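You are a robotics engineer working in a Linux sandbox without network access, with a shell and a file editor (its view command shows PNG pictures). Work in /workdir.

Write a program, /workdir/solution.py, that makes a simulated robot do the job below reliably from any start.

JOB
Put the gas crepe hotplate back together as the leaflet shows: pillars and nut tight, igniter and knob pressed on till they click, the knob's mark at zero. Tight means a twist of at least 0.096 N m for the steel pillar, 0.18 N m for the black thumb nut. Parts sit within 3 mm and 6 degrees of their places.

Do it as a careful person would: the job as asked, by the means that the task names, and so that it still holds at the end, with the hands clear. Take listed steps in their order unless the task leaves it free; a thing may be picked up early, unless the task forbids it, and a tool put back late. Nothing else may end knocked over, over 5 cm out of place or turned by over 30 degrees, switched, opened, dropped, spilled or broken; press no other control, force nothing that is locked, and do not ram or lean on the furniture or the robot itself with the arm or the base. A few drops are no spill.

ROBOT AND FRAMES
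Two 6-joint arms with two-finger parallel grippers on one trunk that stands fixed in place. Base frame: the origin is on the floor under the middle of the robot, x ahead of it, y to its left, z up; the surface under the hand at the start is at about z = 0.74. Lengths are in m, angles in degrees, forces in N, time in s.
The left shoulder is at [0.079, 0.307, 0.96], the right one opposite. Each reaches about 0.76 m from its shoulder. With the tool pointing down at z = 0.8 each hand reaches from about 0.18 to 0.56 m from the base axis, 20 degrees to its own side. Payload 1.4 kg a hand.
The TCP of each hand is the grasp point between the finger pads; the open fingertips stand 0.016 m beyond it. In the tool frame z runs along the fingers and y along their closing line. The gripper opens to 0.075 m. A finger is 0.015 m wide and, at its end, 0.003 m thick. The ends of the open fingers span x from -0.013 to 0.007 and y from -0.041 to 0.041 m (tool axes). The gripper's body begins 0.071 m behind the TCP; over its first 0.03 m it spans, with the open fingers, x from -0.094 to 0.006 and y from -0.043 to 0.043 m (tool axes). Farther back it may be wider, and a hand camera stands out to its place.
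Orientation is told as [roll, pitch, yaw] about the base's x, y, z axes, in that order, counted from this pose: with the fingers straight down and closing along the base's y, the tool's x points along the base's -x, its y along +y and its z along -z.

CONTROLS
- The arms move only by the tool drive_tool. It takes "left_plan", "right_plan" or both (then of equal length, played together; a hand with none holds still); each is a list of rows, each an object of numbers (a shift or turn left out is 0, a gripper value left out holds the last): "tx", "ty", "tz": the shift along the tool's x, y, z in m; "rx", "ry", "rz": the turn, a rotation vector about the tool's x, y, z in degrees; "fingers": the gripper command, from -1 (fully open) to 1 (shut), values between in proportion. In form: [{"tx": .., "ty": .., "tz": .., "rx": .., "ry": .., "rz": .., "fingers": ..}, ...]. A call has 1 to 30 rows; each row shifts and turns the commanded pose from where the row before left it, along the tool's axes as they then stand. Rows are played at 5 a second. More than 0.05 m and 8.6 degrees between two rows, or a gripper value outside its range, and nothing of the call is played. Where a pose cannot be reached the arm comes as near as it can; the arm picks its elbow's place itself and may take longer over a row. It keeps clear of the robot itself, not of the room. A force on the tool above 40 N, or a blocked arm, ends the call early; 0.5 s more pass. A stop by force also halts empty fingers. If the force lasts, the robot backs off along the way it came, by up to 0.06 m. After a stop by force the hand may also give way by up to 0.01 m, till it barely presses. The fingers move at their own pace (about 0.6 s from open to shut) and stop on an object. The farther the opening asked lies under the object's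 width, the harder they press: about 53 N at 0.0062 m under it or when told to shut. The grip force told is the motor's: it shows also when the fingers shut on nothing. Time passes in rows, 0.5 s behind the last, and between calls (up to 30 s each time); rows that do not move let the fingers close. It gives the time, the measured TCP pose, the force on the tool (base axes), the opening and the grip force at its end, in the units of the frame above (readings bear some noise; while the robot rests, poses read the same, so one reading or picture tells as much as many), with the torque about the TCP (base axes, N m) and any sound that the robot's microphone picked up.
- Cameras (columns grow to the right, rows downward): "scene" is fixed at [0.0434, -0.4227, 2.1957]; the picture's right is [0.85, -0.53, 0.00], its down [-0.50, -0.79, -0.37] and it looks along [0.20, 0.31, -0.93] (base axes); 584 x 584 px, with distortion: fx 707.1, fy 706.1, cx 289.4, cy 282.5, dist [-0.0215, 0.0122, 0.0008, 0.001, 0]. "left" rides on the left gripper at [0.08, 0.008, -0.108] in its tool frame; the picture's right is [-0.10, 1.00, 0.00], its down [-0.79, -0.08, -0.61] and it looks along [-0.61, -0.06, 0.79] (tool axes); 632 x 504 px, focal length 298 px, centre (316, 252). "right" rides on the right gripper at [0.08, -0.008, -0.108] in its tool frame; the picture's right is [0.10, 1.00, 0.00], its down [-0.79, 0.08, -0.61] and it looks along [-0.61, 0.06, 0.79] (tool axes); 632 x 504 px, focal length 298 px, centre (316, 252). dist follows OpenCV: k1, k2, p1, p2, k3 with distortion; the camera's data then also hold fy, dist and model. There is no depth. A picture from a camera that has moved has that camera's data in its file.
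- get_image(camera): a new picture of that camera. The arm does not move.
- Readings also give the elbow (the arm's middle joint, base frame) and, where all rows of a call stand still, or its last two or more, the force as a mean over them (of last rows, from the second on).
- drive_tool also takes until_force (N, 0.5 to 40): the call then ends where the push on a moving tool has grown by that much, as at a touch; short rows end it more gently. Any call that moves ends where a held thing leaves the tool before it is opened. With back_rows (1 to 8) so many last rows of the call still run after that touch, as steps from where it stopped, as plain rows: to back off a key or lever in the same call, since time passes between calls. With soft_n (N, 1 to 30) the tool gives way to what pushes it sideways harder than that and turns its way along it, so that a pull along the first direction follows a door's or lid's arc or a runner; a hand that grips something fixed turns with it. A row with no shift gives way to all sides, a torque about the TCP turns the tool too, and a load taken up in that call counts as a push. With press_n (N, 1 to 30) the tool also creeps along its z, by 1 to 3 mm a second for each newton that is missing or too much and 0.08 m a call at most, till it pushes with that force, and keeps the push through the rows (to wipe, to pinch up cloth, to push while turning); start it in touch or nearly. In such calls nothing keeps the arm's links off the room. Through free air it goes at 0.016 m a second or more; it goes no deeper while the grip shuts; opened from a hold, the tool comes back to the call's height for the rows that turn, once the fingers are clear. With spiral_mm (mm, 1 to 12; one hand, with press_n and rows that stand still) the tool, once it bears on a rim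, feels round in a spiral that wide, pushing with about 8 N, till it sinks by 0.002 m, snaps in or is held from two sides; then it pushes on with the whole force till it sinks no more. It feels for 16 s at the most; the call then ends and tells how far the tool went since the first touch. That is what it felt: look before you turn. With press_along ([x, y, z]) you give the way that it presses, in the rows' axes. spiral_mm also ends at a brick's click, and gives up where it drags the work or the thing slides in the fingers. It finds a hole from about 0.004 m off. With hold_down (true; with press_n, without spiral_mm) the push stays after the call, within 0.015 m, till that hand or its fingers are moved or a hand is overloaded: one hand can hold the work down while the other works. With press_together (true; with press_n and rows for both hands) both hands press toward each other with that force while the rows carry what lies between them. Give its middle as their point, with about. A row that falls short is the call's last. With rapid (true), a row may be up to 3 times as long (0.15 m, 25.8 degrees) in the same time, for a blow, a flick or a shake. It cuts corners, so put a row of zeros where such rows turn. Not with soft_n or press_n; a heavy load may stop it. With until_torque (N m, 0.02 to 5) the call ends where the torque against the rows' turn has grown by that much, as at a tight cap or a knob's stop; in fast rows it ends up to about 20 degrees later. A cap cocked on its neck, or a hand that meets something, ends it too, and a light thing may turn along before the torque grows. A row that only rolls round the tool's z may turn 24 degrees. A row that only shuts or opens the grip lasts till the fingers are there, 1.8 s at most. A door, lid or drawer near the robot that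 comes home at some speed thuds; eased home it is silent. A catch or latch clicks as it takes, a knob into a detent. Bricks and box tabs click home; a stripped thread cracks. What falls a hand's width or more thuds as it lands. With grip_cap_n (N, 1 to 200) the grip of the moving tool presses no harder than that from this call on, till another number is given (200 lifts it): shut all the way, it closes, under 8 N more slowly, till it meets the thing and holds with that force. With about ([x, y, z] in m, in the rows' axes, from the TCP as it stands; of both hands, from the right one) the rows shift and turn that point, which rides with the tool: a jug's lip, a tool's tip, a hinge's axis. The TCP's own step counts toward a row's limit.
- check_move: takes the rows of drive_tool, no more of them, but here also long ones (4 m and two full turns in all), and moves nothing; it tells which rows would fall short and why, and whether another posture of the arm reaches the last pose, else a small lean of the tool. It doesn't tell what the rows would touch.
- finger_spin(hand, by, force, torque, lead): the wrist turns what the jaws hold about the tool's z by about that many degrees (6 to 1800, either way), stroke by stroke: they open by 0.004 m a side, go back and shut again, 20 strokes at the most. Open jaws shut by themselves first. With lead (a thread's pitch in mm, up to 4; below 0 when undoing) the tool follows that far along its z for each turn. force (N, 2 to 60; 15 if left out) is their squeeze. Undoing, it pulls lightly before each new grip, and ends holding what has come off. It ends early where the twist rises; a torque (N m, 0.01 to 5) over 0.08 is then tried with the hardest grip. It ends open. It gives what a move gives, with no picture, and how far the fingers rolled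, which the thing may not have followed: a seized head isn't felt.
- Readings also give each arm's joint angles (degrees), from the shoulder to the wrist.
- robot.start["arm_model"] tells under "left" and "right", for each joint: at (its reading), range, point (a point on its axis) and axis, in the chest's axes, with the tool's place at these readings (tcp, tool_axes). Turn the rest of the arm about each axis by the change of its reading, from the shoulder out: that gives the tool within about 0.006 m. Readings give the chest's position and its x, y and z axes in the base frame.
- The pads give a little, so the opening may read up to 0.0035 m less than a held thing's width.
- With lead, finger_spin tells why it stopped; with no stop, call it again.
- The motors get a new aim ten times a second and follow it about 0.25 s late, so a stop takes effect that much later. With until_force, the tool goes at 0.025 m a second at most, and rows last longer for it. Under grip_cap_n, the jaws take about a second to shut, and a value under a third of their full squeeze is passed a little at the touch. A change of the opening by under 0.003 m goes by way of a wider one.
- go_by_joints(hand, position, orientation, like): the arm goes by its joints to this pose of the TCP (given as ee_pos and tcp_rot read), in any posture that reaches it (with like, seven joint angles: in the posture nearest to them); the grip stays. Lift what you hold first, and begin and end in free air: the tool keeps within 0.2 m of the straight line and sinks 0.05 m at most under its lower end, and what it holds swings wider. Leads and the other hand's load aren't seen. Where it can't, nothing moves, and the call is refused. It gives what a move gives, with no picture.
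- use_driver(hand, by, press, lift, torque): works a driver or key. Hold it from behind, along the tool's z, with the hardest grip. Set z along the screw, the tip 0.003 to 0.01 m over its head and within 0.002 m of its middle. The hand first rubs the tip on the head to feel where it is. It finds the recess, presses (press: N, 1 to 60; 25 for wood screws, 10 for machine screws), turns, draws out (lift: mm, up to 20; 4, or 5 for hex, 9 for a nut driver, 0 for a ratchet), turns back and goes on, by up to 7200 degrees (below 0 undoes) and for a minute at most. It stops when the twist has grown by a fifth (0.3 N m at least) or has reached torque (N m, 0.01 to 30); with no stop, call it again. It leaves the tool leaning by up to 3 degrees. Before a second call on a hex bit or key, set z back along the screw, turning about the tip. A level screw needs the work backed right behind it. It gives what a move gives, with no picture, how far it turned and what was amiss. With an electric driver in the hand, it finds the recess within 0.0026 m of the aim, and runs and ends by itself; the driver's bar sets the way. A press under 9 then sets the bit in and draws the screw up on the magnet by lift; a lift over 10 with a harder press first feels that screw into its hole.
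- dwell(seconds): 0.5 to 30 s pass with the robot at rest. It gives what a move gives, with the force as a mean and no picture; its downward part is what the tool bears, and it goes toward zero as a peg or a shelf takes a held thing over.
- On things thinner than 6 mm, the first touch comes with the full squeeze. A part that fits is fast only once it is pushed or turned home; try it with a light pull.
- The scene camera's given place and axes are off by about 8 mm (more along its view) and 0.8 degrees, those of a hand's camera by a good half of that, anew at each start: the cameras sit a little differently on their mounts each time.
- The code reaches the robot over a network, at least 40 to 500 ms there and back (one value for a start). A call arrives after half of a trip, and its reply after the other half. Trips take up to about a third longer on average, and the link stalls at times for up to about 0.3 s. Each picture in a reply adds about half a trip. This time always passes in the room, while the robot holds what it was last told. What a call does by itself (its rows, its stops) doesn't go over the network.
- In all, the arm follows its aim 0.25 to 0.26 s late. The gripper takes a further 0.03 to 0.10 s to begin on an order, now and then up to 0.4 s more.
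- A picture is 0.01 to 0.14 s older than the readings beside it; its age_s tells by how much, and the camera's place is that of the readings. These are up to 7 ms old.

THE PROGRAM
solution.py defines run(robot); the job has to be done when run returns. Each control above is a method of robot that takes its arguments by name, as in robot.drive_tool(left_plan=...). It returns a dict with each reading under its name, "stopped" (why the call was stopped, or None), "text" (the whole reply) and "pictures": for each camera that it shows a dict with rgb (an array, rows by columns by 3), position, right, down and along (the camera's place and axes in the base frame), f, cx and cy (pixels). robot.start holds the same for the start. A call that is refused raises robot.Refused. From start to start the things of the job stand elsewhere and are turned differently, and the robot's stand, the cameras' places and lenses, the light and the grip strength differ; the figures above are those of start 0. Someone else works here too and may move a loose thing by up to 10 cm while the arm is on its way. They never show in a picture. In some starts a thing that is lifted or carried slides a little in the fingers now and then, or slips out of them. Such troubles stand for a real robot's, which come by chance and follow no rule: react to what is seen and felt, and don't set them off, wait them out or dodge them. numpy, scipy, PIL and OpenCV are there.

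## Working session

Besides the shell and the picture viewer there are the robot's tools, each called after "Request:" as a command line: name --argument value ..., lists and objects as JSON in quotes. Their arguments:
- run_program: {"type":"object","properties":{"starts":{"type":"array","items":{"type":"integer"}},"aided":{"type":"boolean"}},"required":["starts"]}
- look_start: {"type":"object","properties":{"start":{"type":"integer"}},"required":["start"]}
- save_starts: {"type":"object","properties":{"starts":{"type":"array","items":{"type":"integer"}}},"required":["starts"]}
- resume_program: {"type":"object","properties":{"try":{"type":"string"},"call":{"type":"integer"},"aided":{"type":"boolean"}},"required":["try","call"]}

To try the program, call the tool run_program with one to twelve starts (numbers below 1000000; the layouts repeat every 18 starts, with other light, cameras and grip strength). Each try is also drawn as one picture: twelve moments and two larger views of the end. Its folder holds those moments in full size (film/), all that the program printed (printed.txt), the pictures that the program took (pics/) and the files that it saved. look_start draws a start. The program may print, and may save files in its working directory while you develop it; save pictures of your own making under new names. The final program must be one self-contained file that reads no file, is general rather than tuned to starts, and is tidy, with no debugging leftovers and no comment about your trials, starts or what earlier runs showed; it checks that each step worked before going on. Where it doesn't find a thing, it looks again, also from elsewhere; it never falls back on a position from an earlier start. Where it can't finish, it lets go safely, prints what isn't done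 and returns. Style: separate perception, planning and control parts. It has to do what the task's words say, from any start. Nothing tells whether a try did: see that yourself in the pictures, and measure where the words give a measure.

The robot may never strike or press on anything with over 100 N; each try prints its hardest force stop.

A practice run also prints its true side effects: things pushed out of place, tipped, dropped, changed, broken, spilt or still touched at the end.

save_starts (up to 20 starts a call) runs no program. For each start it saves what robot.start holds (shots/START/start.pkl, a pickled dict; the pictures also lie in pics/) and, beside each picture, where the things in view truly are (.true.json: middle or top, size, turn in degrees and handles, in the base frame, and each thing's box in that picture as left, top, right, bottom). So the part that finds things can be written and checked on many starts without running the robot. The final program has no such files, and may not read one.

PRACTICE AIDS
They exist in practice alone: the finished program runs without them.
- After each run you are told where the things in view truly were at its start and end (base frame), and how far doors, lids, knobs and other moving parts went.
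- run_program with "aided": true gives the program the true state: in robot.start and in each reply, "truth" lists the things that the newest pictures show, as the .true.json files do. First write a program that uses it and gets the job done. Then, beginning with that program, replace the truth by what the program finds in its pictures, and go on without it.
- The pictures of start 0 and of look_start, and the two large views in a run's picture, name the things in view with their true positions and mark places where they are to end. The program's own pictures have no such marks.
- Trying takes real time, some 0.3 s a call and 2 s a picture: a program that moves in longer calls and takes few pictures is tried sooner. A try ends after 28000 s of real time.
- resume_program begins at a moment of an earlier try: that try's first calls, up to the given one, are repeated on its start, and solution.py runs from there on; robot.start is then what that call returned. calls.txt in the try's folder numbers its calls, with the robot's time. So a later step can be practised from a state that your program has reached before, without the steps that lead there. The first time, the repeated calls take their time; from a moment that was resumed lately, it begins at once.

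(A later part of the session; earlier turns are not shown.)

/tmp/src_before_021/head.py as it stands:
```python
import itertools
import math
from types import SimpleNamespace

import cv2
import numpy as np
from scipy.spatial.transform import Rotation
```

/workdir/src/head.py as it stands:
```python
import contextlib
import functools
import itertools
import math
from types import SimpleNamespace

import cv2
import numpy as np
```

```bash
cd /workdir; cat src/p_bench.py; cat src/g_track.py
```

```text
# ======================================================================================
# Control: the work bench, its calibration and the survey of the table
# ======================================================================================

# Points that the survey looks at, in the body's frame; y is counted toward the looking hand's side.
SURVEY = [(-0.2, 0.06), (-0.21, 0.2), (-0.23, 0.33), (-0.23, 0.46), (-0.17, 0.52), (-0.13, 0.42), (-0.14, 0.28),
          (0.04, 0.46), (0.2, 0.36), (0.1, 0.24), (0.2, 0.1)]
INVENTORY = [LEAFLET, PLATE, SHIELD, BURNER, BOARD, SLEEVE, KNOB, NUT, IGNITER] + [PILLAR] * 3 + [CAP] * 6
SURE_MERIT = 0.4


class Bench:
    """The robot with all that it knows of the table."""

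    def __init__(self, robot):
        self.robot, self.calibration = robot, Calibration()
        self.arms = {hand: Arm(robot, hand, self.calibration) for hand in HANDS}
        self.things, self.shunned, self.wood, self.border, self.busy = [], [], {}, None, None
        self.guards, self.body_checked = [], False

    @property
    def table(self):
        return self.calibration.table

    @property
    def arm(self):
        """The arm that is at work."""
        return self.arms[self.busy]

    @property
    def linkages(self):
        return {hand: self.calibration.linkage(hand) for hand in HANDS}

    @property
    def space(self):
        known = self.calibration.body_slot is not None
        return Space(self.table, self.things + self.guards + ([Thing(BODY, self.calibration.body)] if known else []), self.shunned)

    def take_arm(self, hand):
        """The arm to work with; the other one goes to rest first."""
        if self.busy != hand:
            self.park(OTHER[hand])
            self.busy = hand
        return self.arms[hand]

    def park(self, hand):
        arm, self.busy = self.arms[hand], hand
        try:
            self.travel(arm, rest_pose(hand))
        except (Short, Blocked):
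            self.travel(arm, Pose([0.36, 0.3 * SIDE[hand], 0.98], TOOL_DOWN))
            self.travel(arm, rest_pose(hand))

    def path(self, arm, goal, opening=0.0, grasp=None):
        """A free way for the hand, and what it holds, from where it is to the goal."""
        arm.drift = Pose()
        balls, space = gripper_balls(max(arm.opening, opening)), self.space
        if grasp:
            balls, space = np.r_[balls, load_balls(grasp.thing.kind, grasp.in_tool)], space.without(grasp.thing)
        way = plan_path(arm.linkage, arm.pose, within_reach(arm.linkage, goal), space, balls)
        if way is None:
            raise Blocked(f"the {arm.hand} hand has no free way")
        return way

    def travel(self, arm, goal, opening=None, **options):
        arm.move(*self.path(arm, goal, opening or 0.0), opening=opening, **options)

    def sight(self, arm, view, held=None, slack=0.0, learn=False):
        """Matches a view with the body, which makes the arm's moves nearby exact. Tells whether it did."""
        clear = view.clear.copy()
        for thing in self.things:
            if thing is held or (thing.pose.p[2] > self.table + 0.03 and thing.kind is not SHIELD):
                thing.blot_out(view)
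        matched = self.calibration.sight_body(view, learn, slack) or self.calibration.sight_body(view, False, slack, 4.0)
        if matched:
            arm.drift = view.camera @ (self.calibration.linkage(arm.hand).pose(view.q) @ view.mount).inv()
        view.clear = clear
        return matched

    def neighbours(self, thing):
        """The things that may hide a part of this one."""
        return [other for other in self.space.things if other is not thing
                and length((other.middle - thing.middle)[:2]) < thing.kind.radius + other.kind.radius + 0.08]

    def surroundings(self, thing, view):
        """The neighbours of a thing; those that look like it are blotted out of the view."""
        others = self.neighbours(thing)
        for other in others:
            if other.kind is thing.kind:
                other.blot_out(view)
        return others

    def seated(self, kind):
        return next((thing for thing in self.things if thing.kind is kind and thing.seat is not None), None)

    def look_at(self, hand, target, distance, earlier=None, **wishes):
        """A picture of the target, from another side than the earlier poses, to which it adds its own."""
        earlier = [] if earlier is None else earlier
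        pose = plan_look(self.calibration.linkage(hand), target, distance, self.space, earlier, **wishes)
        if pose is None:
            return None
        arm = self.take_arm(hand)
        earlier.append(pose)
        try:
            self.travel(arm, pose, opening=MAX_OPENING, rest=2)
        except Short as short:
            dbg("!! look", short, pose.p)  #DBG
            arm.play([{"fingers": -1.0}, {}])
        except Blocked:
            dbg("!! look blocked", pose.p)  #DBG
            return None
        return arm.picture()

    @contextlib.contextmanager
    def lookout(self):
        """Lends the idle arm, posted where it sees the body past the busy hand, or None if there is no such place."""
        busy, idle, body = self.busy, OTHER[self.busy], self.calibration.body
        self.guards, self.busy = hand_guards(busy, self.arm.pose), idle
        try:
            try:
                view = self.look_at(idle, body.apply([-0.08, 0.0, 0.07]), 0.26, floor=0.15, side=body.R @ [-0.6, 0.45 * SIDE[idle], 1.0])
                yield self.arms[idle] if view else None
            finally:
                self.park(idle)
        finally:
            self.guards, self.busy = [], busy

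    def spot_body(self, views):
        for x, y in ((0.45, 0.05), (0.45, -0.1), (0.6, 0.2), (0.6, -0.2), (0.35, 0.3), (0.35, -0.3), (0.65, 0.0)):
            body = find_body(views, self.table)
            if body is not None:
                return body
            view = self.look_at("left" if y > 0 else "right", np.array([x, y, self.table]), 0.36, floor=0.18)
            views = [view] if view else []
        raise Setback("the hotplate's body was not found")

    def calibrate(self, hand, rough):
        """Views of the body from several sides tell the arm's errors and the body's place."""
        calibration, poses, views = self.calibration, [], []
        for count in (5, 2, 2):
            fresh = [self.look_at(hand, rough.apply([-0.03, 0.0, 0.05]), 0.24, poses, steep=0.3, floor=0.15) for _ in range(count)]
            fresh = [view for view in fresh if view]
            if fresh and not views:
                calibration.learn_mount(fresh)
            if not self.wood:
                calibration.put_body(find_body(fresh[:2], self.table) or rough, 15, 6)
            views += fresh
            if calibration.learn_views(views):
                dbg("calibrate", hand, len(views), calibration.arm_state(hand))  #DBG
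                return views
        raise Setback(f"the {hand} camera could not be matched with the hotplate's body")

    def sweep(self, hand, shift=0.0):
        """Pictures of this hand's half of the table."""
        poses = []
        targets = [self.calibration.body.apply([x + shift, (y - shift) * SIDE[hand], 0.0]) for x, y in SURVEY]
        views = [self.look_at(hand, target, 0.28, poses, steep=2.0, floor=0.15) for target in targets]
        return [view for view in views if view]

    def chart(self, views, middle, reach, known, make=Chart):
        for view in views:
            dye(self.calibration.place_view(view), self.wood[view.hand])
        return make(views, self.table, middle, np.array(reach), [Thing(BODY, self.calibration.body), *known], self.border)

    def survey(self):
        """Calibrates both arms and finds all things; it looks again at what is doubtful or missing."""
        self.calibration.reset()
        self.things, self.wood, self.border = [], {}, None
        rough, views = self.spot_body([arm.picture() for arm in self.arms.values()]), []
        for hand in HANDS:
            fresh = self.calibrate(hand, rough)
            rough = self.calibration.body
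            fresh += self.sweep(hand)
            self.wood[hand] = wood_tint(fresh)
            views += fresh
        for shift in (0.04, -0.03, None):
            chart = self.chart(views, rough.p, (0.36, 0.66), [])
            self.things, self.border = chart.find(INVENTORY), chart.border
            doubtful = [thing for thing in self.things if thing.merit < SURE_MERIT and isinstance(thing.kind, Turned)]
            dbg("chart", len(self.things), [thing.kind.name for thing in doubtful].__repr__())  #DBG
            if shift is None or (len(self.things) == len(INVENTORY) and not doubtful):
                break
            for thing in sorted(doubtful, key=lambda thing: thing.middle[1]):
                views += self.close_views(thing.middle, 2)
            if len(self.things) < len(INVENTORY):
                views += [view for hand in HANDS for view in self.sweep(hand, shift)]
        for thing in self.things:
            self.examine(thing)

    def close_views(self, point, count, distance=0.22, floor=0.1):
        hand, poses = nearest_hand(point), []
        return [view for view in (self.look_at(hand, point, distance, poses, floor=floor) for _ in range(count)) if view]

    def examine(self, thing):
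        """Looks at a lying part from both ends and from both sides, to learn just how it lies."""
        if thing.pose.tilt > 45:
            along = unit(thing.pose.R[:, 2] * [1, 1, 0])
            sides = [UP + along, UP * 2 + np.cross(UP, along), UP - along, UP * 2 - np.cross(UP, along)]
            views = [self.look_at(nearest_hand(thing.middle), thing.middle, 0.2, floor=0.04, side=side) for side in sides]
            if any(views):
                thing.pose = orient_thing(thing, [view for view in views if view], self.neighbours(thing)).pose
                for view in filter(None, views): dbg("examine", tru(self, thing), thing.pose.tilt, view=view, things=[thing])  #DBG

    def locate_body(self, hand, shift=3.0, turn=2.0):
        """Measures the body's place anew; it has likely moved by no more than shift mm and turn degrees."""
        calibration, earlier, fitted = self.calibration, self.calibration.body_slot, 0
        riders = [(thing, calibration.body.inv() @ thing.pose) for thing in self.things if thing.pose.p[2] > self.table + 0.03]
        calibration.loosen_body(shift, turn)
        for attempt in range(3):
            poses, views, fitted = [], [], 0
            while len(views) - fitted < 3 and fitted < 3:
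                views.append(self.look_at(hand, calibration.body.apply([-0.05, 0.0, 0.05]), 0.24, poses, steep=0.3, floor=0.15))
                fitted += bool(views[-1]) and self.sight(self.arms[hand], views[-1], learn=True)
            dbg("body", fitted, len(views), calibration.body.p * 1000, calibration.body.yaw)  #DBG
            if fitted < 2 and attempt < 2:
                calibration.put_body(self.spot_body([view for view in views if view]), 15, 6)
            elif fitted < 2:
                calibration.body_slot = earlier
            for thing, place in riders:
                thing.pose = calibration.body @ place
            if fitted >= 2:
                self.body_checked = True
                return
            hand = nearest_hand(calibration.body.p)
        raise Setback("the hotplate's body is not where it was")

    def search_near(self, kind, spot, views):
        """Looks round a spot for a thing that stands on the table, and then for one that has fallen anyhow."""
        spot, floor = np.r_[spot[:2], self.table], 0.14 if isinstance(kind, Turned) else 0.21
        for reach in (0.13, 0.22):
            views += self.close_views(spot, 3, 0.16 + reach, floor)
            for found in self.chart(views, spot, [reach + kind.radius] * 2, self.things).find([kind]):
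                if found.merit > SURE_MERIT + 0.1 * (kind is not PILLAR):
                    return found
        for toward in (90, 170, 190, 270, 0):
            views += self.close_views(spot + bearing(toward) * (0.06 + kind.radius), 1, 0.28, floor)
        heap = self.chart(views, spot, [0.24 + kind.radius] * 2, self.things, Heap)
        guesses = heap.guesses(kind)
        for _ in range(3):
            if guesses:
                guess, *others = guesses
                guesses = [other for other in others if length(other.middle - guess.middle) > 0.02]
                fresh = self.close_views(guess.middle, 4, 0.2 + kind.radius, floor)
                found, share = fit_fallen(guess, fresh, self.space.things, self.table) if len(fresh) > 1 else (None, 0.0)
                if found: dbg("confirm", found.middle * 1000, found.pose.tilt, share, tru(self, found), view=fresh[0], things=[found])  #DBG
                if share > 0.36 and heap.possible(found):
                    return found
        return None

    def search(self, kind, spot=None):
        """Looks for a missing thing round the spot where it was last, and then all over the table."""
        views = []
        found = None if spot is None else self.search_near(kind, spot, views)
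        for shift in (0.0, 0.04):
            if not found:
                views += [view for hand in HANDS for view in self.sweep(hand, shift)]
                found = next(iter(self.chart(views, self.calibration.body.p, (0.36, 0.66), self.things).find([kind])), None)
        if not found:
            raise Setback(f"a {kind.name} is not to be found")
        dbg("search", kind.name, len(views), found.pose.p * 1000, found.pose.tilt, tru(self, found))  #DBG
        self.things.append(found)
        self.examine(found)
        return found
# ======================================================================================
# Perception: following one part from picture to picture
# ======================================================================================

SWELL, SWELL_CHANGE, USUAL_SWELL = 0.2, 0.12, {CAP: 0.3, BURNER: -0.3}


class Track(Thing):
    """A thing with the covariance of its shift (mm) and turn (degrees), about its middle and along its own axes.

    A seventh unknown tells by how many pixels its picture is swollen, so that its size is not taken for nearness."""

    def __init__(self, kind, pose, covariance=None, swell=None):
        super().__init__(kind, pose)
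        self.covariance = np.diag([1e-4] * 6 + [SWELL ** 2]) if covariance is None else covariance
        self.swell, self.agree, self.count, self.surprise = USUAL_SWELL.get(kind, 0.05) if swell is None else swell, 0.0, 0, 0.0

    @property
    def frame(self):
        return Pose(self.middle, self.pose.R)

    @property
    def share(self):
        """How much of its outline lay on edges in the last view."""
        return self.agree / (self.count + 3)

    def at(self, pose):
        return Track(self.kind, pose, self.covariance, self.swell)

    def loosened(self, spread, pivot=None):
        """The track after a chance shift and turn, about a pivot and along its axes."""
        there = self.frame.inv() @ (pivot or Pose(self.middle))
        J = np.stack([(there @ Pose().nudged(d) @ there.inv()).minus(Pose()) / 0.01 for d in np.eye(6) * 0.01], 1) * spread
        more = np.pad(J @ J.T, (0, 1)) + np.diag([0] * 6 + [SWELL_CHANGE ** 2])
        return Track(self.kind, self.pose, self.covariance + more, self.swell)

    def fitted(self, view, others=(), reaches=(4, 3, 2), guesses=0):
        """The track after this view. For a thing that may be far off, the fit also starts from the best of so many guesses."""
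        root, frame, to_camera = np.linalg.cholesky(self.covariance), self.frame, view.camera.inv()
        from_frame, starts = frame.inv() @ self.pose, np.zeros((1, 7))

        def moved(z):
            return frame @ Pose().nudged(root[:6] @ z) @ from_frame

        def fit(start):
            sight = view, lambda eye: unhidden(self.kind.outline(eye), moved(start), eye, others), lambda z: to_camera @ moved(z)
            z, information, agree, count = fit_edges([sight], start, 0, np.ones(7), reaches, 0.9, lambda z: self.swell + root[6] @ z)
            after = Track(self.kind, moved(z), root @ np.linalg.inv(information + np.eye(7)) @ root.T, self.swell + root[6] @ z)
            after.agree, after.count, after.surprise = agree, count, length(z)
            return after

        if guesses:
            tried = np.random.default_rng(0).normal(size=(guesses, 7)) * 1.3
            eye = self.pose.inv().apply(view.camera.p)
            scores = placement_scores(view, unhidden(self.kind.outline(eye), self.pose, eye, others), [to_camera @ moved(z) for z in tried], 3)
            starts = np.r_[starts, tried[np.argsort(-scores)[:4]]]
        return max(map(fit, starts), key=lambda after: after.share - 0.01 * after.surprise ** 2)

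    def pixels_from(self, other, view):
        """How far its outline lies from that of another track in a view, at the most."""
        outline = self.kind.outline(self.pose.inv().apply(view.camera.p))
        uv, normal = edge_normals(view, outline.moved(view.camera.inv() @ self.pose))
        return np.abs(((view.project(other.pose.apply(outline.points)) - uv) * normal).sum(1)).max()

    @property
    def foot_covariance(self):
        """That of its foot's place on the level plane, in square mm."""
        lever = np.radians(np.cross(np.eye(3), -UP * self.kind.height * 500)).T
        J = self.pose.R[:2] @ np.c_[np.eye(3), lever, np.zeros(3)]
        return J @ self.covariance @ J.T
```

```bash
cd /workdir; cat src/e_parts.py; cat src/m_motion.py
```

```text
# ======================================================================================
# Perception: the parts' shapes and their places on the body
# ======================================================================================

def corner_distance(*gaps):
    """Signed distance to a solid, from the signed gaps along its perpendicular directions."""
    return np.sqrt(sum(np.maximum(gap, 0) ** 2 for gap in gaps)) + np.minimum(np.maximum.reduce(gaps), 0)


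class Drum:
    """An upright cylinder, or a tube if it has a bore."""

    def __init__(self, radius, low, high, centre=(0.0, 0.0), bore=None):
        self.radius, self.low, self.high, self.centre, self.bore = radius, low, high, np.array(centre[:2]), bore
        self.extent = length(self.centre) + radius
        self.corners = np.array([bearing(a) * radius + [*self.centre, z] for a in range(0, 360, 15) for z in (low, high)])

    def distance(self, points):
        r = np.hypot(points[..., 0] - self.centre[0], points[..., 1] - self.centre[1])
        across = r - self.radius if self.bore is None else np.maximum(r - self.radius, self.bore - r)
        return corner_distance(across, np.maximum(self.low - points[..., 2], points[..., 2] - self.high))


class Block:
    """A box between two corners, turned about the frame's origin."""

    def __init__(self, first, second, R=np.eye(3)):
        self.middle, self.half, self.R = np.add(first, second) / 2, np.abs(np.subtract(first, second)) / 2, R
        self.corners = np.array(list(itertools.product(*zip(first, second)))) @ R.T
        self.high, self.extent = self.corners[:, 2].max(), np.linalg.norm(self.corners[:, :2], axis=1).max()

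    def distance(self, points):
        return corner_distance(*np.moveaxis(np.abs(points @ self.R - self.middle) - self.half, -1, 0))


def lathe_outline(profile, eye, style, spacing, face=None):
    """Silhouette of a convex turned shape; with a face style, also the near edge of its end face."""
    toward, away = heading(eye), length(eye[:2])
    corners = [(0.0, profile[0][1]), *profile, (0.0, profile[-1][1])]
    halves, parts = [], []

    def arc(radius, z, first, last, edge):
        count = round(math.radians(abs(last - first)) * radius / spacing)
        return circle(radius, z, edge, count, toward + first, toward + last)

    for (r0, z0), (r1, z1) in zip(corners, corners[1:]):
        cosine = (r0 * (z1 - z0) - (r0 - r1) * (eye[2] - z0)) / max((z1 - z0) * away, 1e-12)
        halves.append(math.degrees(math.acos(min(1.0, max(-1.0, cosine)))))
        if abs(cosine) < 1:
            count = round(min(math.hypot(r1 - r0, z1 - z0) / spacing, 12))
            parts += [segment(n * r0 + UP * z0, n * r1 + UP * z1, n * (z1 - z0) + UP * (r0 - r1), style, count)
                      for n in (bearing(toward - halves[-1]), bearing(toward + halves[-1]))]
    for (radius, z), below, above in zip(profile, halves, halves[1:]):
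        parts += [arc(radius, z, below, above, style), arc(radius, z, -above, -below, style)]
    if face is not None and halves[-1] == 180:
        parts.append(arc(*profile[-1], -min(halves[-2], 80), min(halves[-2], 80), face))
    return joined(parts)


def hidden_by(solids, points, eye, margin=0.0):
    """Which points lie behind these solids, or within a margin beside them, seen from the eye."""
    ways = np.r_[0.0015, 0.003, np.arange(0.005, 0.13, 0.004)][:, None]
    along, gaps = points + unit(eye - points) * ways[..., None], np.minimum(0.15 * ways, margin) - 0.0004
    return np.any([(solid.distance(along) < gaps).any(0) for solid in solids], 0)


def millimetres(*pairs):
    return [(r / 1000, z / 1000) for r, z in pairs]


class Kind:
    """A kind of thing. Its frame stands in the middle of its foot, z along its axis.

    Repeat is the turn after which it looks the same, or 0 if it is round."""

    def __init__(self, name, solids, repeat=0, **facts):
        self.name, self.solids, self.repeat = name, solids, repeat
        self.radius, self.height = max(s.extent for s in solids), max(s.high for s in solids)
        self.__dict__.update(facts)


class Turned(Kind):
    """A small round part, given by its profile."""

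    def __init__(self, name, profile, paint, style, face=None, extra=(), **facts):
        self.profile, self.style, self.face = millimetres(*profile), style, face
        self.body_height = self.profile[-1][1]
        super().__init__(name, [Drum(max(r for r, _ in self.profile), 0.0, self.body_height), *extra],
                         paint=paint, level=self.body_height - 0.003, **facts)

    def outline(self, eye):
        return lathe_outline(self.profile, eye, self.style, self.radius / 5, self.face)


def shield_outline(eye):
    toward = heading(eye)
    parts = [circle(0.080, 0.0175, BLUE_EDGE, 40, toward + 75, toward + 285), circle(0.0068, 0.003, BLUE_HOLE, 12),
             circle(0.0795, 0.0175, ANY_EDGE, 20, toward - 60, toward + 60), circle(0.077, 0.0036, ANY_EDGE, 16, toward + 130, toward + 230)]
    if length(eye[:2]) > 0.08 + 0.25 * eye[2]:
        parts.append(circle(0.076, 0.0005, BLUE_EDGE, 16, toward - 45, toward + 45))
    return joined(parts)


NOZZLE_CIRCLE, HUB_RADIUS, HUB_TOP, BOSS_TOP, SPIGOT_TOP = 0.059, 0.018, 0.018, 0.012, 0.021
NOZZLES = [bearing(a) * NOZZLE_CIRCLE for a in range(0, 360, 60)]


def burner_outline(eye):
    parts = [circle(HUB_RADIUS, HUB_TOP, ANY_EDGE, 24), polygon([n[:2] * 0.115 for n in NOZZLES], HUB_TOP, DARK_EDGE, 2)]
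    for nozzle in NOZZLES:
        spoke = Pose(nozzle, rot_z(heading(nozzle)))
        seen_from = spoke.inv().apply(eye)
        parts.append(lathe_outline([(0.012, 0.0), (0.012, BOSS_TOP)], seen_from, HUE_EDGE, 0.005, ANY_EDGE).moved(spoke))
        parts.append(circle(0.0053, SPIGOT_TOP, ANY_EDGE, 6).moved(spoke))
        for y in (-0.0058, 0.0058):
            z = 0.001 if seen_from[1] / y > 1 else 0.0095
            parts.append(segment((-0.038, y, z), (-0.014, y, z), (0, y, 0), HUE_EDGE, 4).moved(spoke))
    outline = joined(parts)
    return outline.where(~hidden_by(BURNER.solids, outline.points, eye))


PLATE_RADIUS, PLATE_UNDERSIDE, PLATE_TOP, HANDLE_LEG = 0.1197, 0.0063, 0.0105, 0.0217
HANDLES = [Pose(R=rot_z(turn)) @ Pose([0.0, 0.1218, 0.0408], rot_x(-10.5)) for turn in (0, 180)]


def handles_outline(eye):
    rods = [((-0.015, 0, 0), (0.015, 0, 0))] + [((x, 0, -0.006), (x, 0, -0.028)) for x in (-HANDLE_LEG, HANDLE_LEG)]
    return joined([rod(eye, *handle.apply(ends), 0.0027, ANY_EDGE, 6) for handle in HANDLES for ends in rods])


def plate_outline(eye):
    return lathe_outline([(PLATE_RADIUS, PLATE_UNDERSIDE), (PLATE_RADIUS, PLATE_TOP)], eye, DARK_EDGE, 0.007) + handles_outline(eye)


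BOARD_TOP = 0.012


def board_outline(eye):
    return polygon([(-0.028, -0.1), (0.028, -0.1), (0.028, 0.1), (-0.028, 0.1)], BOARD_TOP, ANY_EDGE, 14)


def leaflet_outline(eye):
    sides = [segment((0.003, y, 0.005), (0.04, y, 0.073), (0, y, 0), GREY_EDGE, 10) for y in (-0.209, 0.209)]
    return joined([segment((-0.002, -0.2, 0.0), (-0.002, 0.2, 0.0), (-1, 0, 0), GREY_EDGE, 40), *sides])


def mark_outline(eye):
    return polygon([(0.0021, -0.002), (0.0159, -0.002), (0.0159, 0.002), (0.0021, 0.002)], 0.0223, BRIGHT_EDGE, 7).where(
        np.r_[0:7, 14:21, 24])


def knob_outline(eye):
    return Turned.outline(KNOB, eye) + mark_outline(eye)


def ends_outline(kind, eye):
    """What tells the two ends of a long part apart: the taper of its top and the hole in its foot."""
    outline = lathe_outline(kind.profile, eye, ANY_EDGE, 0.001)
    outline = outline.where(np.abs(outline.points[:, 2] - kind.body_height / 2) > kind.body_height / 2 - 0.0045)
    if -eye[2] > 0.3 * length(eye):
        outline += circle(0.006 if kind is CAP else 0.0033, 0.0, ANY_EDGE, 20)
    return outline + flanks(eye, 0.0009, 0.053, 0.059, ANY_EDGE, 8) if kind is IGNITER else outline


def igniter_outline(eye):
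    return Turned.outline(IGNITER, eye) + flanks(eye, 0.0009, 0.054, 0.059, ANY_EDGE, 2)


PILLAR = Turned("steel pillar", [(8.2, 0), (8.8, 1), (8.85, 64), (7, 68)], "white", ANY_EDGE, GREY_EDGE)
IGNITER = Turned("white igniter", [(8, 0), (8, 48), (4.5, 52)], "white", ANY_EDGE, extra=[Drum(0.001, 0.052, 0.059)],
                 outline=igniter_outline)
SLEEVE = Turned("copper sleeve", [(12, 0), (12.4, 1), (12.4, 19), (11.5, 20)], "copper", RED_EDGE)
NUT = Turned("black thumb nut", [(10.3, 0), (13.4, 5.8), (13.5, 16)], "glossy black", DARK_EDGE)
CAP = Turned("brass flame cap", [(12.6, 0.7), (12.75, 13.4), (11.1, 15.8)], "brass", BRASS_EDGE, BRIGHT_EDGE)
KNOB = Turned("gas knob", [(17.8, 0), (16.7, 20.7), (15.5, 22)], "glossy black", DARK_EDGE, repeat=360, outline=knob_outline)
POST = Turned("centre post", [(6, 0), (6, 40)], "brass", BRASS_EDGE)
NOZZLE = Turned("nozzle", [(12, 0), (12, 12)], "grey", HUE_EDGE)
SHIELD = Kind("blue drip shield", [Drum(0.08, 0.0, 0.018, bore=0.078), Drum(0.078, 0.0, 0.002)],
              paint="blue", level=0.001, outline=shield_outline)
BURNER = Kind("star burner", [Drum(HUB_RADIUS, 0.0, HUB_TOP)]
              + [Block((-0.05, -0.0058, 0.001), (0.05, 0.0058, 0.0098), rot_z(yaw)) for yaw in (0, 60, 120)]
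              + [Drum(0.012, 0.0, BOSS_TOP, n) for n in NOZZLES] + [Drum(0.0057, 0.0, SPIGOT_TOP, n) for n in NOZZLES],
              repeat=60, paint="grey", level=0.008, outline=burner_outline)
PLATE = Kind("baking plate", [Drum(PLATE_RADIUS, 0.0, PLATE_TOP)]
             + [Block((-0.025, 0.112, 0.0), (0.025, 0.126, 0.044), rot_z(yaw)) for yaw in (0, 180)],
             repeat=180, paint="black", level=0.006, outline=plate_outline)
BOARD = Kind("peg board", [Block((-0.028, -0.1, 0.0), (0.028, 0.1, BOARD_TOP)), Block((-0.004, -0.08, 0.0), (0.004, 0.08, 0.021))],
             repeat=180, paint="beech", level=0.011, outline=board_outline)
LEAFLET = Kind("leaflet", [Block((0.0, -0.21, 0.0), (0.012, 0.21, 0.3), rot_y(29))],
               repeat=360, paint="grey", level=0.003, outline=leaflet_outline)
BODY = Kind("hotplate body", [Drum(PAN_RADIUS, 0.0, PAN_RIM, bore=PAN_WALL), Drum(PAN_RADIUS, 0.0, PAN_FLOOR),
                              Drum(0.006, PAN_FLOOR, HEX_TOP), Drum(0.003, HEX_TOP, POST_TOP),
                              Block((-BOX_FRONT, -BOX_HALF_WIDTH, 0.0), (-0.11, BOX_HALF_WIDTH, BOX_TOP)),
                              Drum(0.0035, BOX_TOP, SPINDLE_TOP, SPINDLE)]
            + [Drum(0.004, PAN_FLOOR, PIN_TOP, bearing(a) * STUD_CIRCLE) for a in (*STUD_HEADINGS, PIN_HEADING)],
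            repeat=360, paint="steel")


class Thing:
    """A thing of some kind at a pose in the base frame."""

    def __init__(self, kind, pose):
        self.kind, self.pose = kind, pose
        self.seat, self.fast, self.screwed, self.setbacks = None, False, 0.0, 0

    @property
    def middle(self):
        return self.pose.apply(UP * self.kind.height / 2)

    def distance(self, points):
        local = self.pose.inv().apply(points)
        return np.min([solid.distance(local) for solid in self.kind.solids], 0)

    def blot_out(self, view):
        """Marks the thing's place in a view as hidden."""
        for solid in self.kind.solids:
            corners = (view.camera.inv() @ self.pose).apply(solid.corners)
            if corners[:, 2].min() > 0.01:
                view.cover(corners, 3)

    def reversed(self):
        """The same thing end for end."""
        return Thing(self.kind, self.pose @ Pose(UP * self.kind.body_height, rot_x(180)))


# Where the parts sit, in the body's frame.
SEATS = {PILLAR: [Pose(bearing(a) * STUD_CIRCLE + UP * PAN_FLOOR) for a in STUD_HEADINGS],
         IGNITER: [Pose(bearing(PIN_HEADING) * STUD_CIRCLE + UP * PAN_FLOOR)],
         SHIELD: [Pose(UP * PAN_FLOOR)], SLEEVE: [Pose(UP * 0.0435)], BURNER: [Pose(UP * 0.0635, rot_z(30))], NUT: [Pose(UP * 0.082)],
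         CAP: [Pose(bearing(a) * NOZZLE_CIRCLE + UP * 0.0755) for a in (30, -30, 90, -90, 150, -150)],
         PLATE: [Pose(UP * 0.101)], KNOB: [Pose([*SPINDLE, BOX_TOP], rot_z(180))]}
# ======================================================================================
# Control: moving the arms
# ======================================================================================

ROW_SHIFT, ROW_TURN, ROW_JOINT, ROWS_PER_CALL = 0.045, 8.4, 10.0, 30
ROW_KEYS = ("tx", "ty", "tz", "rx", "ry", "rz")
STIFFNESS = np.radians([80.0, 80.0, 80.0, 10.0, 10.0, 10.0])
DITHER = np.array([0.3, 0.8, -0.7, 0.6, 0.6, 0.5])


class Setback(Exception):
    """A step did not work out; it may be tried again."""


class Short(Setback):
    """An arm did not get as far as it was told to."""


class Blocked(Setback):
    """No free way was found, and nothing has moved."""


def fingers_for(opening):
    return float(np.clip(1 - 2 * opening / MAX_OPENING, -1, 1))


def strain(hand, q, force, point):
    """How far beyond q the joints must aim to exert a force at a point (tool frame), in degrees."""
    here = forward(hand, q).apply(point)
    levers = np.array([forward(hand, q + d).apply(point) - here for d in np.eye(6) * 0.01]) / math.radians(0.01)
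    return levers @ force / STIFFNESS


class Arm:
    """One arm. All poses given to it and told by it are true ones, corrected by the calibration.

    The joints stick within a few tenths of a degree of their aim. A fading dither leaves them in
    the middle of that play, where the readings also tell where the aim is."""

    def __init__(self, robot, hand, calibration):
        self.robot, self.hand, self.calibration = robot, hand, calibration
        self.load, self.drift, self.sounds = None, Pose(), ""
        camera = View(robot.start["pictures"][hand], hand, 0.0).camera
        offset = camera.p - (read_pose(robot.start, hand) @ MOUNT[hand]).p
        self.advance = offset @ camera.R[:, 2]
        self.bias = offset - self.advance * camera.R[:, 2]
        self.absorb(robot.start)
        self.aim = self.q

    def absorb(self, reply):
        self.reply = reply
        self.q = inverse(self.hand, read_pose(reply, self.hand).shifted(self.bias))
        self.opening, self.squeezing = reply[self.hand + "_width"], reply[self.hand + "_gripper_force"] > 5
        self.sounds += str(reply.get("heard", ""))
        return reply

    @property
    def linkage(self):
        return self.calibration.linkage(self.hand, self.drift)

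    @property
    def pose(self):
        return self.linkage.pose(self.q)

    def rows(self, joints, shift=ROW_SHIFT, turn=ROW_TURN):
        """Rows that lead the aim through these joint angles; the aim is taken to follow them."""
        rows = []
        for goal in map(clamped, joints):
            for count in itertools.count(1 + int(np.abs(goal - self.aim).max() / ROW_JOINT)):
                chain = [forward(self.hand, self.aim + (goal - self.aim) * k / count) for k in range(count + 1)]
                steps = [a.inv() @ b for a, b in zip(chain, chain[1:])]
                if all(length(step.p) <= shift and length(vec_of(step.R)) <= turn for step in steps):
                    break
            rows += [dict(zip(ROW_KEYS, map(float, np.r_[step.p, vec_of(step.R)]))) for step in steps]
            self.aim = goal
        return rows

    def play(self, rows, **options):
        for first in range(0, len(rows), ROWS_PER_CALL):
            try:
                reply = self.absorb(self.robot.drive_tool(**{self.hand + "_plan": rows[first:first + ROWS_PER_CALL]}, **options))
            except self.robot.Refused as refusal:
                reply = {"stopped": str(refusal)}
            short = [reply[key] for key in reply if "out of reach" in key]
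            if reply["stopped"] or short:
                self.aim = self.q
                raise (Setback if reply["stopped"] else Short)(f"the {self.hand} arm stopped: {reply['stopped'] or short[0]}")

    def joints(self, poses):
        linkage = self.linkage
        return [self.loaded(linkage.joints(pose)) for pose in poses]

    def loaded(self, q):
        return q if self.load is None else q + strain(self.hand, q, *self.load)

    def move(self, *poses, opening=None, shift=ROW_SHIFT, turn=ROW_TURN, rest=0, **options):
        """Moves through these poses. Before a rest it slows down, so that the arm is not left swinging."""
        joints = self.joints(poses)
        if rest:
            last = joints[-1] - [self.aim, *joints][-2]
            joints[-1:] = [joints[-1] - last * share * 4 / max(np.abs(last).max(), 4) for share in (1.0, 0.35, 0.0)]
        rows = self.rows(joints, shift, turn) + [{} for _ in range(rest)]
        if opening is not None:
            rows[0]["fingers"] = fingers_for(opening)
        self.play(rows, **options)

    @staticmethod
    def steadiness(q):
        """The nearer the elbow is to straight, the less sure are its readings, and the sooner a shake reads as a force."""
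        return np.clip((q[2] - FOREARM_BEND) / 34, 0.3, 1)

    def dither(self, q):
        return DITHER * [1, self.steadiness(q), self.steadiness(q), 1, 1, 1]

    def settle(self, *poses, within=0.9, tries=3, shake=1.0, opening=None, **pace):
        """Moves in free air through these poses and brings the tool exactly to the last."""
        joints = self.joints(poses)
        for attempt in range(tries):
            dither = self.dither(joints[-1]) * shake
            fading = [joints[-1] + dither * size * (-1) ** k for k, size in enumerate(np.linspace(1, 0.25, 8))]
            rows = self.rows(joints, **pace) + self.rows(fading + joints[-1:])
            if opening is not None:
                rows[0]["fingers"], opening = fingers_for(opening), None
            self.play(rows)
            self.aim, joints = self.aim + (self.loaded(self.q) - self.aim) * (0.6 if attempt else 0.9), joints[-1:]
            if length(poses[-1].minus(self.pose) * [1, 1, 0.4, 1, 1, 0.5]) < within:
                break

    def creep(self, *poses, shake=0.6, rest=0, **options):
        """A slow move through close poses; a steady dither keeps the joints from sticking."""
        joints = self.joints(poses)
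        shaken = [q + self.dither(q) * shake * (-1) ** k for k, q in enumerate(joints)]
        self.play(self.rows(shaken + joints[-1:]) + [{} for _ in range(rest)], **options)

    def turn(self, *poses, torque):
        """Turns what the fingers hold through these poses. Tells whether it resisted with this torque."""
        try:
            self.move(*poses, until_torque=torque)
        except Setback as stop:
            dbg("turn stop", str(stop)[22:80])  #DBG
            if self.opening < 0.003 or not any(words in str(stop) for words in ("torque grew", "left the tool")):
                raise
            return True
        return False

    def regrip(self, *poses, opening, force):
        """Opens the fingers, moves through these poses and shuts them again."""
        self.play([{"fingers": fingers_for(opening)}] + self.rows(self.joints(poses)) + [{}, {}, {"fingers": 1.0}], grip_cap_n=force)

    def twist(self, point):  #DBG
        force, moment = (np.array(self.reply[self.hand + key]) for key in ("_wrist_force", "_moment"))  #DBG
        return float((moment + np.cross(self.pose.p - point, force))[2])  #DBG

    def relax(self):
        """Takes all strain off the tool where it is."""
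        self.load = None
        self.play(self.rows([self.q], shift=0.004))

    def grip(self, force):
        with contextlib.suppress(Short):
            self.play([{"fingers": 1.0}], grip_cap_n=force)

    def open(self, opening):
        with contextlib.suppress(Short):
            self.play([{"fingers": fingers_for(opening)}])

    def picture(self):
        """A picture taken at rest. The camera's stated place also shows the small bias that the readings have."""
        for retakes_left in (2, 1, 0):
            reply = self.robot.get_image(camera=self.hand)
            self.sounds += str(reply.get("heard", ""))
            view = View(reply["pictures"][self.hand], self.hand, self.opening, self.advance)
            shift = forward(self.hand, view.q).p - forward(self.hand, self.q).p
            if length(shift) < 0.0015 and np.abs(view.q - self.q).max() * self.steadiness(self.q) < 0.5:
                self.bias = self.bias + 0.3 * shift
                break
            dbg("retake", shift * 1000, view.q - self.q)  #DBG
            if retakes_left:
                self.play([{}])
        self.q = view.q
        self.calibration.place_view(view)
        view.camera = self.drift @ view.camera
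        return view
```

```bash
cd /workdir; grep -n "^def \|^class \|    def " src/f_find.py; sed -n '/^def laid/,/^class /p;/^def orient_thing/,/^def zzz/p' src/f_find.py | head -120
```

```text
21:def tints(view):
27:def wood_tint(views):
33:def paint_share(view, paint):
40:def dye(view, wood):
42:    def steps(values):
52:def unhidden(outline, pose, eye, others):
60:def fit_thing(thing, views, spread, reaches=(5, 3, 2), others=()):
68:    def moved(x):
71:    def outline(eye):
79:def best_views(views, thing, count):
83:    def worth(view):
91:def turn_thing(thing, views):
95:    def score(pose):
102:def orient_thing(thing, views, others):
104:    def evidence(guess):
113:    def toppled(guess):
122:def fit_fallen(thing, views, known, table):
132:def laid(kind, spot, turn):
137:def stances(kind, table, fallen=False):
148:def template(kind, pose, z):
157:def clash(first, second):
167:def depth_within(border, point):
171:class Chart:
176:    def __init__(self, views, table, middle, reach, known, border=None):
193:    def table_border(self):
200:    def learn(self, thing):
212:    def plane(self, paint, frame):
225:    def level(self, paint, z):
230:    def match(self, kind, pose, z):
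236:    def seeds(self, kind, count):
251:    def possible(self, thing):
259:    def candidates(self, kind, count):
278:    def find(self, wanted):
292:class Heap(Chart):
298:    def __init__(self, views, table, middle, reach, known, border):
304:    def room_for(self, kind, middles):
309:    def possible(self, thing):
312:    def seeds(self, kind, count):
336:    def guesses(self, kind):
352:def best_set(pool, kinds):
def orient_thing(thing, views, others):
    """A lying part, fitted anew and with its foot at the right end. One that fell beside the peg board has its foot there."""
    def evidence(guess):
        total = 0.0
        for view in views:
            pose = fit_thing(guess, [view], (1.5, 1.5, 1.5, 1, 1, 1), (3, 2), others)[0].pose
            eye, to_camera = pose.inv().apply(view.camera.p), view.camera.inv() @ pose
            edges = Edges(view, unhidden(ends_outline(thing.kind, eye), pose, eye, others), to_camera, 2)
            total += (edges.support(to_camera, 0.6) - 0.5 * len(edges.weight)) * (0.2 / length(eye)) ** 2
        return total

    def toppled(guess):
        return any(other.kind is BOARD and other.distance(guess.pose.p) < 0.008 for other in others)

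    thing = fit_thing(thing, views, LYING, (9, 5, 3, 2), others)[0]
    guesses = [fit_thing(end, views, LYING, (5, 3, 2), others)[0] for end in (thing, thing.reversed())]
    dbg("ends", [evidence(guess) for guess in guesses], [toppled(guess) for guess in guesses], guesses[0].middle * 1000, guesses[0].pose.R[:, 2])  #DBG
    return max(guesses, key=lambda guess: evidence(guess) + 12 * toppled(guess))


def fit_fallen(thing, views, known, table):
    """Fits a thing that may lie anyhow; one that nearly stands on the table is taken to. Returns it and the share of its outline on edges."""
    kind, others = thing.kind, [other for other in known if other.distance(thing.middle) < thing.kind.radius + 0.05]
    thing = fit_thing(thing, views, FALLEN, (6, 4) if isinstance(kind, Turned) else (14, 9, 5), others)[0]
    thing, share, _ = fit_thing(turn_thing(thing, views) if kind in (PLATE, KNOB) else thing, views, FALLEN, (5, 3, 2), others)
    if thing.pose.tilt < 0.05 / kind.radius + 2 and abs(thing.pose.p[2] - table) < 0.005:
        thing.pose = Pose([*thing.pose.p[:2], table], rot_z(thing.pose.yaw))
    return thing, share


def laid(kind, spot, turn):
def laid(kind, spot, turn):
    """The pose of a round part that lies on its side over a spot."""
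    """The pose of a round part that lies on its side over a spot."""
    return Pose(spot, rot_z(turn)) @ Pose([-kind.height / 2, 0.0, kind.radius], rot_y(90))
    return Pose(spot, rot_z(turn)) @ Pose([-kind.height / 2, 0.0, kind.radius], rot_y(90))




def stances(kind, table, fallen=False):
def stances(kind, table, fallen=False):
    """The ways in which a thing may rest over the origin: poses, and the level at which it shows best."""
    """The ways in which a thing may rest over the origin: poses, and the level at which it shows best."""
    turns = {BURNER: range(0, 60, 6), BOARD: range(0, 180, 4), LEAFLET: range(-30, 31, 2)}.get(kind, [0])
    turns = {BURNER: range(0, 60, 6), BOARD: range(0, 180, 4), LEAFLET: range(-30, 31, 2)}.get(kind, [0])
    found = [([Pose(UP * table, rot_z(turn)) for turn in turns], table + kind.level)]
    found = [([Pose(UP * table, rot_z(turn)) for turn in turns], table + kind.level)]
    if kind in (PILLAR, IGNITER) and not fallen:
    if kind in (PILLAR, IGNITER) and not fallen:
        found.append(([Pose(UP * (table + BOARD_TOP))], table + BOARD_TOP + kind.level))
        found.append(([Pose(UP * (table + BOARD_TOP))], table + BOARD_TOP + kind.level))
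    if kind in (PILLAR, IGNITER) or (fallen and isinstance(kind, Turned)):
    if kind in (PILLAR, IGNITER) or (fallen and isinstance(kind, Turned)):
        found.append(([laid(kind, UP * (table + 0.002), turn) for turn in range(0, 180, 12)], table + kind.radius + 0.005))
        found.append(([laid(kind, UP * (table + 0.002), turn) for turn in range(0, 180, 12)], table + kind.radius + 0.005))
    return found
    return found




def template(kind, pose, z):
def template(kind, pose, z):
    """Weights for the cells that a thing over the origin covers at height z, and for a ring of cells round these."""
    """Weights for the cells that a thing over the origin covers at height z, and for a ring of cells round these."""
    half = int((kind.radius + (kind.height / 2 if pose.tilt > 45 else 0) + 0.014) / CELL)
    half = int((kind.radius + (kind.height / 2 if pose.tilt > 45 else 0) + 0.014) / CELL)
    steps = np.arange(-half, half + 1) * CELL
    steps = np.arange(-half, half + 1) * CELL
    inside = np.uint8(Thing(kind, pose).distance(np.stack(np.broadcast_arrays(steps[:, None], steps[None], z), -1)) < 0)
    inside = np.uint8(Thing(kind, pose).distance(np.stack(np.broadcast_arrays(steps[:, None], steps[None], z), -1)) < 0)
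    away = cv2.distanceTransform(1 - inside, cv2.DIST_L2, 3) * CELL
    away = cv2.distanceTransform(1 - inside, cv2.DIST_L2, 3) * CELL
    return [np.float32(mask / mask.sum()) for mask in (inside, (away > 0.004) & (away < 0.012))]
    return [np.float32(mask / mask.sum()) for mask in (inside, (away > 0.004) & (away < 0.012))]




def clash(first, second):
def clash(first, second):
    """Whether two things could not both be where they are."""
    """Whether two things could not both be where they are."""
    if first.kind.radius > second.kind.radius:
    if first.kind.radius > second.kind.radius:
        first, second = second, first
        first, second = second, first
    if second.kind in (BOARD, PLATE):
    if second.kind in (BOARD, PLATE):
        return first.pose.tilt < 45 and second.distance(first.pose.raised(0.003).p) < -0.001
        return first.pose.tilt < 45 and second.distance(first.pose.raised(0.003).p) < -0.001
    axis = first.pose.apply(np.outer(np.linspace(0.15, 0.85, 6) * first.kind.height, UP))
    axis = first.pose.apply(np.outer(np.linspace(0.15, 0.85, 6) * first.kind.height, UP))
    return second.distance(axis).min() < min(0.6 * first.kind.radius, 0.01)
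    return second.distance(axis).min() < min(0.6 * first.kind.radius, 0.01)




def depth_within(border, point):
def depth_within(border, point):
    return cv2.pointPolygonTest(border, (float(point[0]), float(point[1])), True)
    return cv2.pointPolygonTest(border, (float(point[0]), float(point[1])), True)




class Chart:
class Chart:
    """Maps of a part of the table from above, put together from several views."""

    DOUBT = 0.3

    def __init__(self, views, table, middle, reach, known, border=None):
        self.views, self.table, self.known, self.maps, self.shares = views, table, [], {}, {}
        self.corner = np.asarray(middle[:2]) - reach
        self.shape = tuple(int(2 * r / CELL) for r in reach)
        x, y = (np.float32(self.corner[k] + CELL * np.arange(self.shape[k])) for k in range(2))
        self.points = np.stack(np.broadcast_arrays(x[:, None], y[None], np.float32(0)), -1)
```

```bash
cd /workdir/dev; cat f.sh; ./f.sh 197 262 314 '|zzz' 190 | cut -c1-190; cat exE.py | head -80; cat mode.py; cat build.py
```

```text
#!/bin/bash
# f.sh start a b [exclude] [width]
d=$(ls -d /workdir/runs/*_start$1 | tail -1)
awk -v a=$2 -v b=$3 '$1>=a && $1<=b' $d/trace.txt | grep -vE "^[0-9]* [0-9]*s (turn stop|examine|zzz$4)" | sed -E 's/ +/ /g; s/\[ /[/g; s/ \]/]/g' | cut -c1-${5:-140}
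263 565s stroke 480 False 0 0.20 [-10.2 -2.7 -9.5 -0.7 1.9 0.8] 16.9 33.9 z42 
265 569s stroke 495 False 0 0.15 [-5.8 -2.2 -1.6 -0.1 0.7 0.8] 17.2 34.1 z42 
267 573s stroke 510 False 0 0.07 [-3.8 -2.1 0.3 0. 0.1 0.4] 16.8 38.1 z42 
269 577s stroke 525 False 0 0.13 [-4.2 -3.4 -1.5 -0. 0.2 0.7] 16.7 34.0 z42 
271 580s stroke 540 False 0 0.12 [-7.8 -3.6 -4.5 -0.5 1.1 0.7] 16.9 36.8 z42 
273 584s stroke 555 False 0 0.14 [-6.7 -4.1 -3.6 -0.5 0.8 0.6] 16.4 33.4 z42 
275 588s stroke 570 False 0 0.06 [-4.7 -0.5 3. 0.1 -0. 0.7] 16.7 37.5 z41 
277 592s stroke 585 False 0 0.14 [-5.5 -4.3 0.7 0.1 0.3 0.8] 16.3 33.3 z41 
279 596s stroke 600 False 0 0.01 [-5. -3.5 1.2 0.1 0.2 0.7] 17.1 38.1 z41 
281 600s stroke 615 False 0 0.11 [-5.8 -4.2 -4.5 -0.4 0.9 0.6] 16.5 33.2 z41 
283 604s stroke 630 False 0 0.09 [-4.7 -2. 1.8 -0.1 0.2 0.9] 16.9 37.9 z41 
285 608s stroke 645 False 0 0.14 [-4.6 -0.2 2.9 0.2 -0.1 0.6] 17.5 34.3 z41 
287 612s stroke 660 False 0 0.12 [-8.5 -3.4 -8.3 -0.4 1.4 0.6] 16.9 33.9 z41 
288 615s !! a steel pillar is not where it was 
297 629s body 3 3 [546.1 -84.7 742.7] 2.8834546899556983 
298 629s check True 0.63/24 [-0.1 -0.2 -0.2 0.1 -0. -0.] tru [0.3 -1.2 -0.] T0 Y-46 z41 #27
298 629s strokes right 50.0 35.0 37.0 
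300 635s sight True [-1.3 0.5 0.6 -0.1 -0.2 0.] 
303 641s sight True [-2.9 0.1 0.3 -0.1 -0.1 0.] 
304 645s down [0.4 0.8 0.1 0. -0.2 -0.2] q [16.9 69.2 33.3 42. 67.3 -34.7] 
306 648s stroke 675 False 0 0.18 [-11.2 -2.5 -13.4 -1.1 3. 0.8] 17.1 34.2 z41 
308 652s stroke 690 False 0 0.05 [-8.7 -5.4 -12.6 -1.1 2.7 0.5] 17.1 33.3 z41 
310 655s stroke 705 False 0 -0.03 [-15.1 -7.2 -24.2 -1.9 4.4 0.4] 16.5 36.3 z41 
311 658s !! a steel pillar is not where it was 
311 658s !! GIVE UP 
314 663s == steel pillar left True cost 0.3 lean 10/10 [349. 405.9 742.7] 
np.set_printoptions(precision=1,suppress=True,linewidth=200)
DBG=SimpleNamespace(robot=None,f=None,k=0,truth=[],skip=[],loose=[],failed=[],limit=3100)
def dbg(*a,view=None,things=()):
    tag=''
    if view is not None:
        DBG.k+=1; tag='#%d'%DBG.k
        im=cv2.resize(view.rgb.astype(np.uint8),None,fx=2,fy=2,interpolation=cv2.INTER_CUBIC)
        for t in things:
            uv=view.project(t.pose.apply(t.kind.outline(t.pose.inv().apply(view.camera.p)).points))
            for u,ok in zip(uv,view.shows(uv)):
                if np.abs(u).max()<3000: cv2.circle(im,tuple(int(x) for x in np.rint(((u+.5)*2-.5)*8)),8,(0,255,0) if ok else (255,0,255),-1,cv2.LINE_AA,3)
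        os.makedirs('dbg',exist_ok=True); cv2.imwrite('dbg/%03d.jpg'%DBG.k,im[...,::-1],[1,88])
        DBG.robot.note(k=DBG.k,tag=a[0],camera=(view.camera.p,view.camera.R),mount=(view.mount.p,view.mount.R),things=[(t.kind.name,t.pose.p,t.pose.R) for t in things])
    print(DBG.robot.n,'%.0fs'%DBG.robot.t,*[np.round(np.array(x,float),2).tolist() if isinstance(x,list) else x for x in a],tag,file=DBG.f,flush=True)
def tru(bench,thing):
    """estimate minus truth (mm), both relative to the body"""
    T=DBG.robot.truth; B=[t for t in T if t['name']=='hotplate body'] or [t for t in DBG.robot.start.get('truth',[]) if t['name']=='hotplate body']
    L=[t for t in T if t['name']==thing.kind.name]
    if not B or not L: return ''
    R=rot_z(B[0]['yaw']+90); b=bench.calibration.body
    shift=b.p-(np.r_[B[0]['centre'][:2],.74]+R@[.0205,0,0])
    t=min(L,key=lambda t:length(np.array(t['centre'])+shift-thing.middle))
    return 'tru %s T%d Y%d z%.0f'%((thing.middle-shift-t['centre'])*1000,t['tilt'],t['yaw'],t['foot_top_z'][0]*1000-740)
def dev_plan(job):
    b=job.bench; B=b.calibration.body
    dbg('survey',len(b.things),'table %.1f'%(b.table*1000),B.p*1000,'%.1f'%B.yaw,' '.join('%s %.2f'%(t.kind.name.split()[-1][:3],t.merit) for t in b.things))
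    pickle.dump((B.p,B.R,[(t.kind.name,t.pose.p,t.pose.R,t.merit) for t in b.things],b.border,b.calibration.x),open('found.pkl','wb'))
    MODE(B)
def run(robot):
    import traceback
    robot=DBG.robot=Rec(robot); DBG.f=open('trace.txt','w'); job=Job(robot)
    try: job.work(); print("done",robot.t,DBG.failed)
    except Exception as e: dbg(traceback.format_exc()); print('FAIL',robot.t,repr(e))
def MODE(B): pass
import sys,glob
parts=['/workdir/src/head.py']+sorted(glob.glob('/workdir/src/[a-y]_*.py'))+['/workdir/dev/'+a for a in sys.argv[1:]]
open('/workdir/solution.py','w').write('\n\n'.join(open(p).read().strip('\n')+'\n' for p in parts))
```

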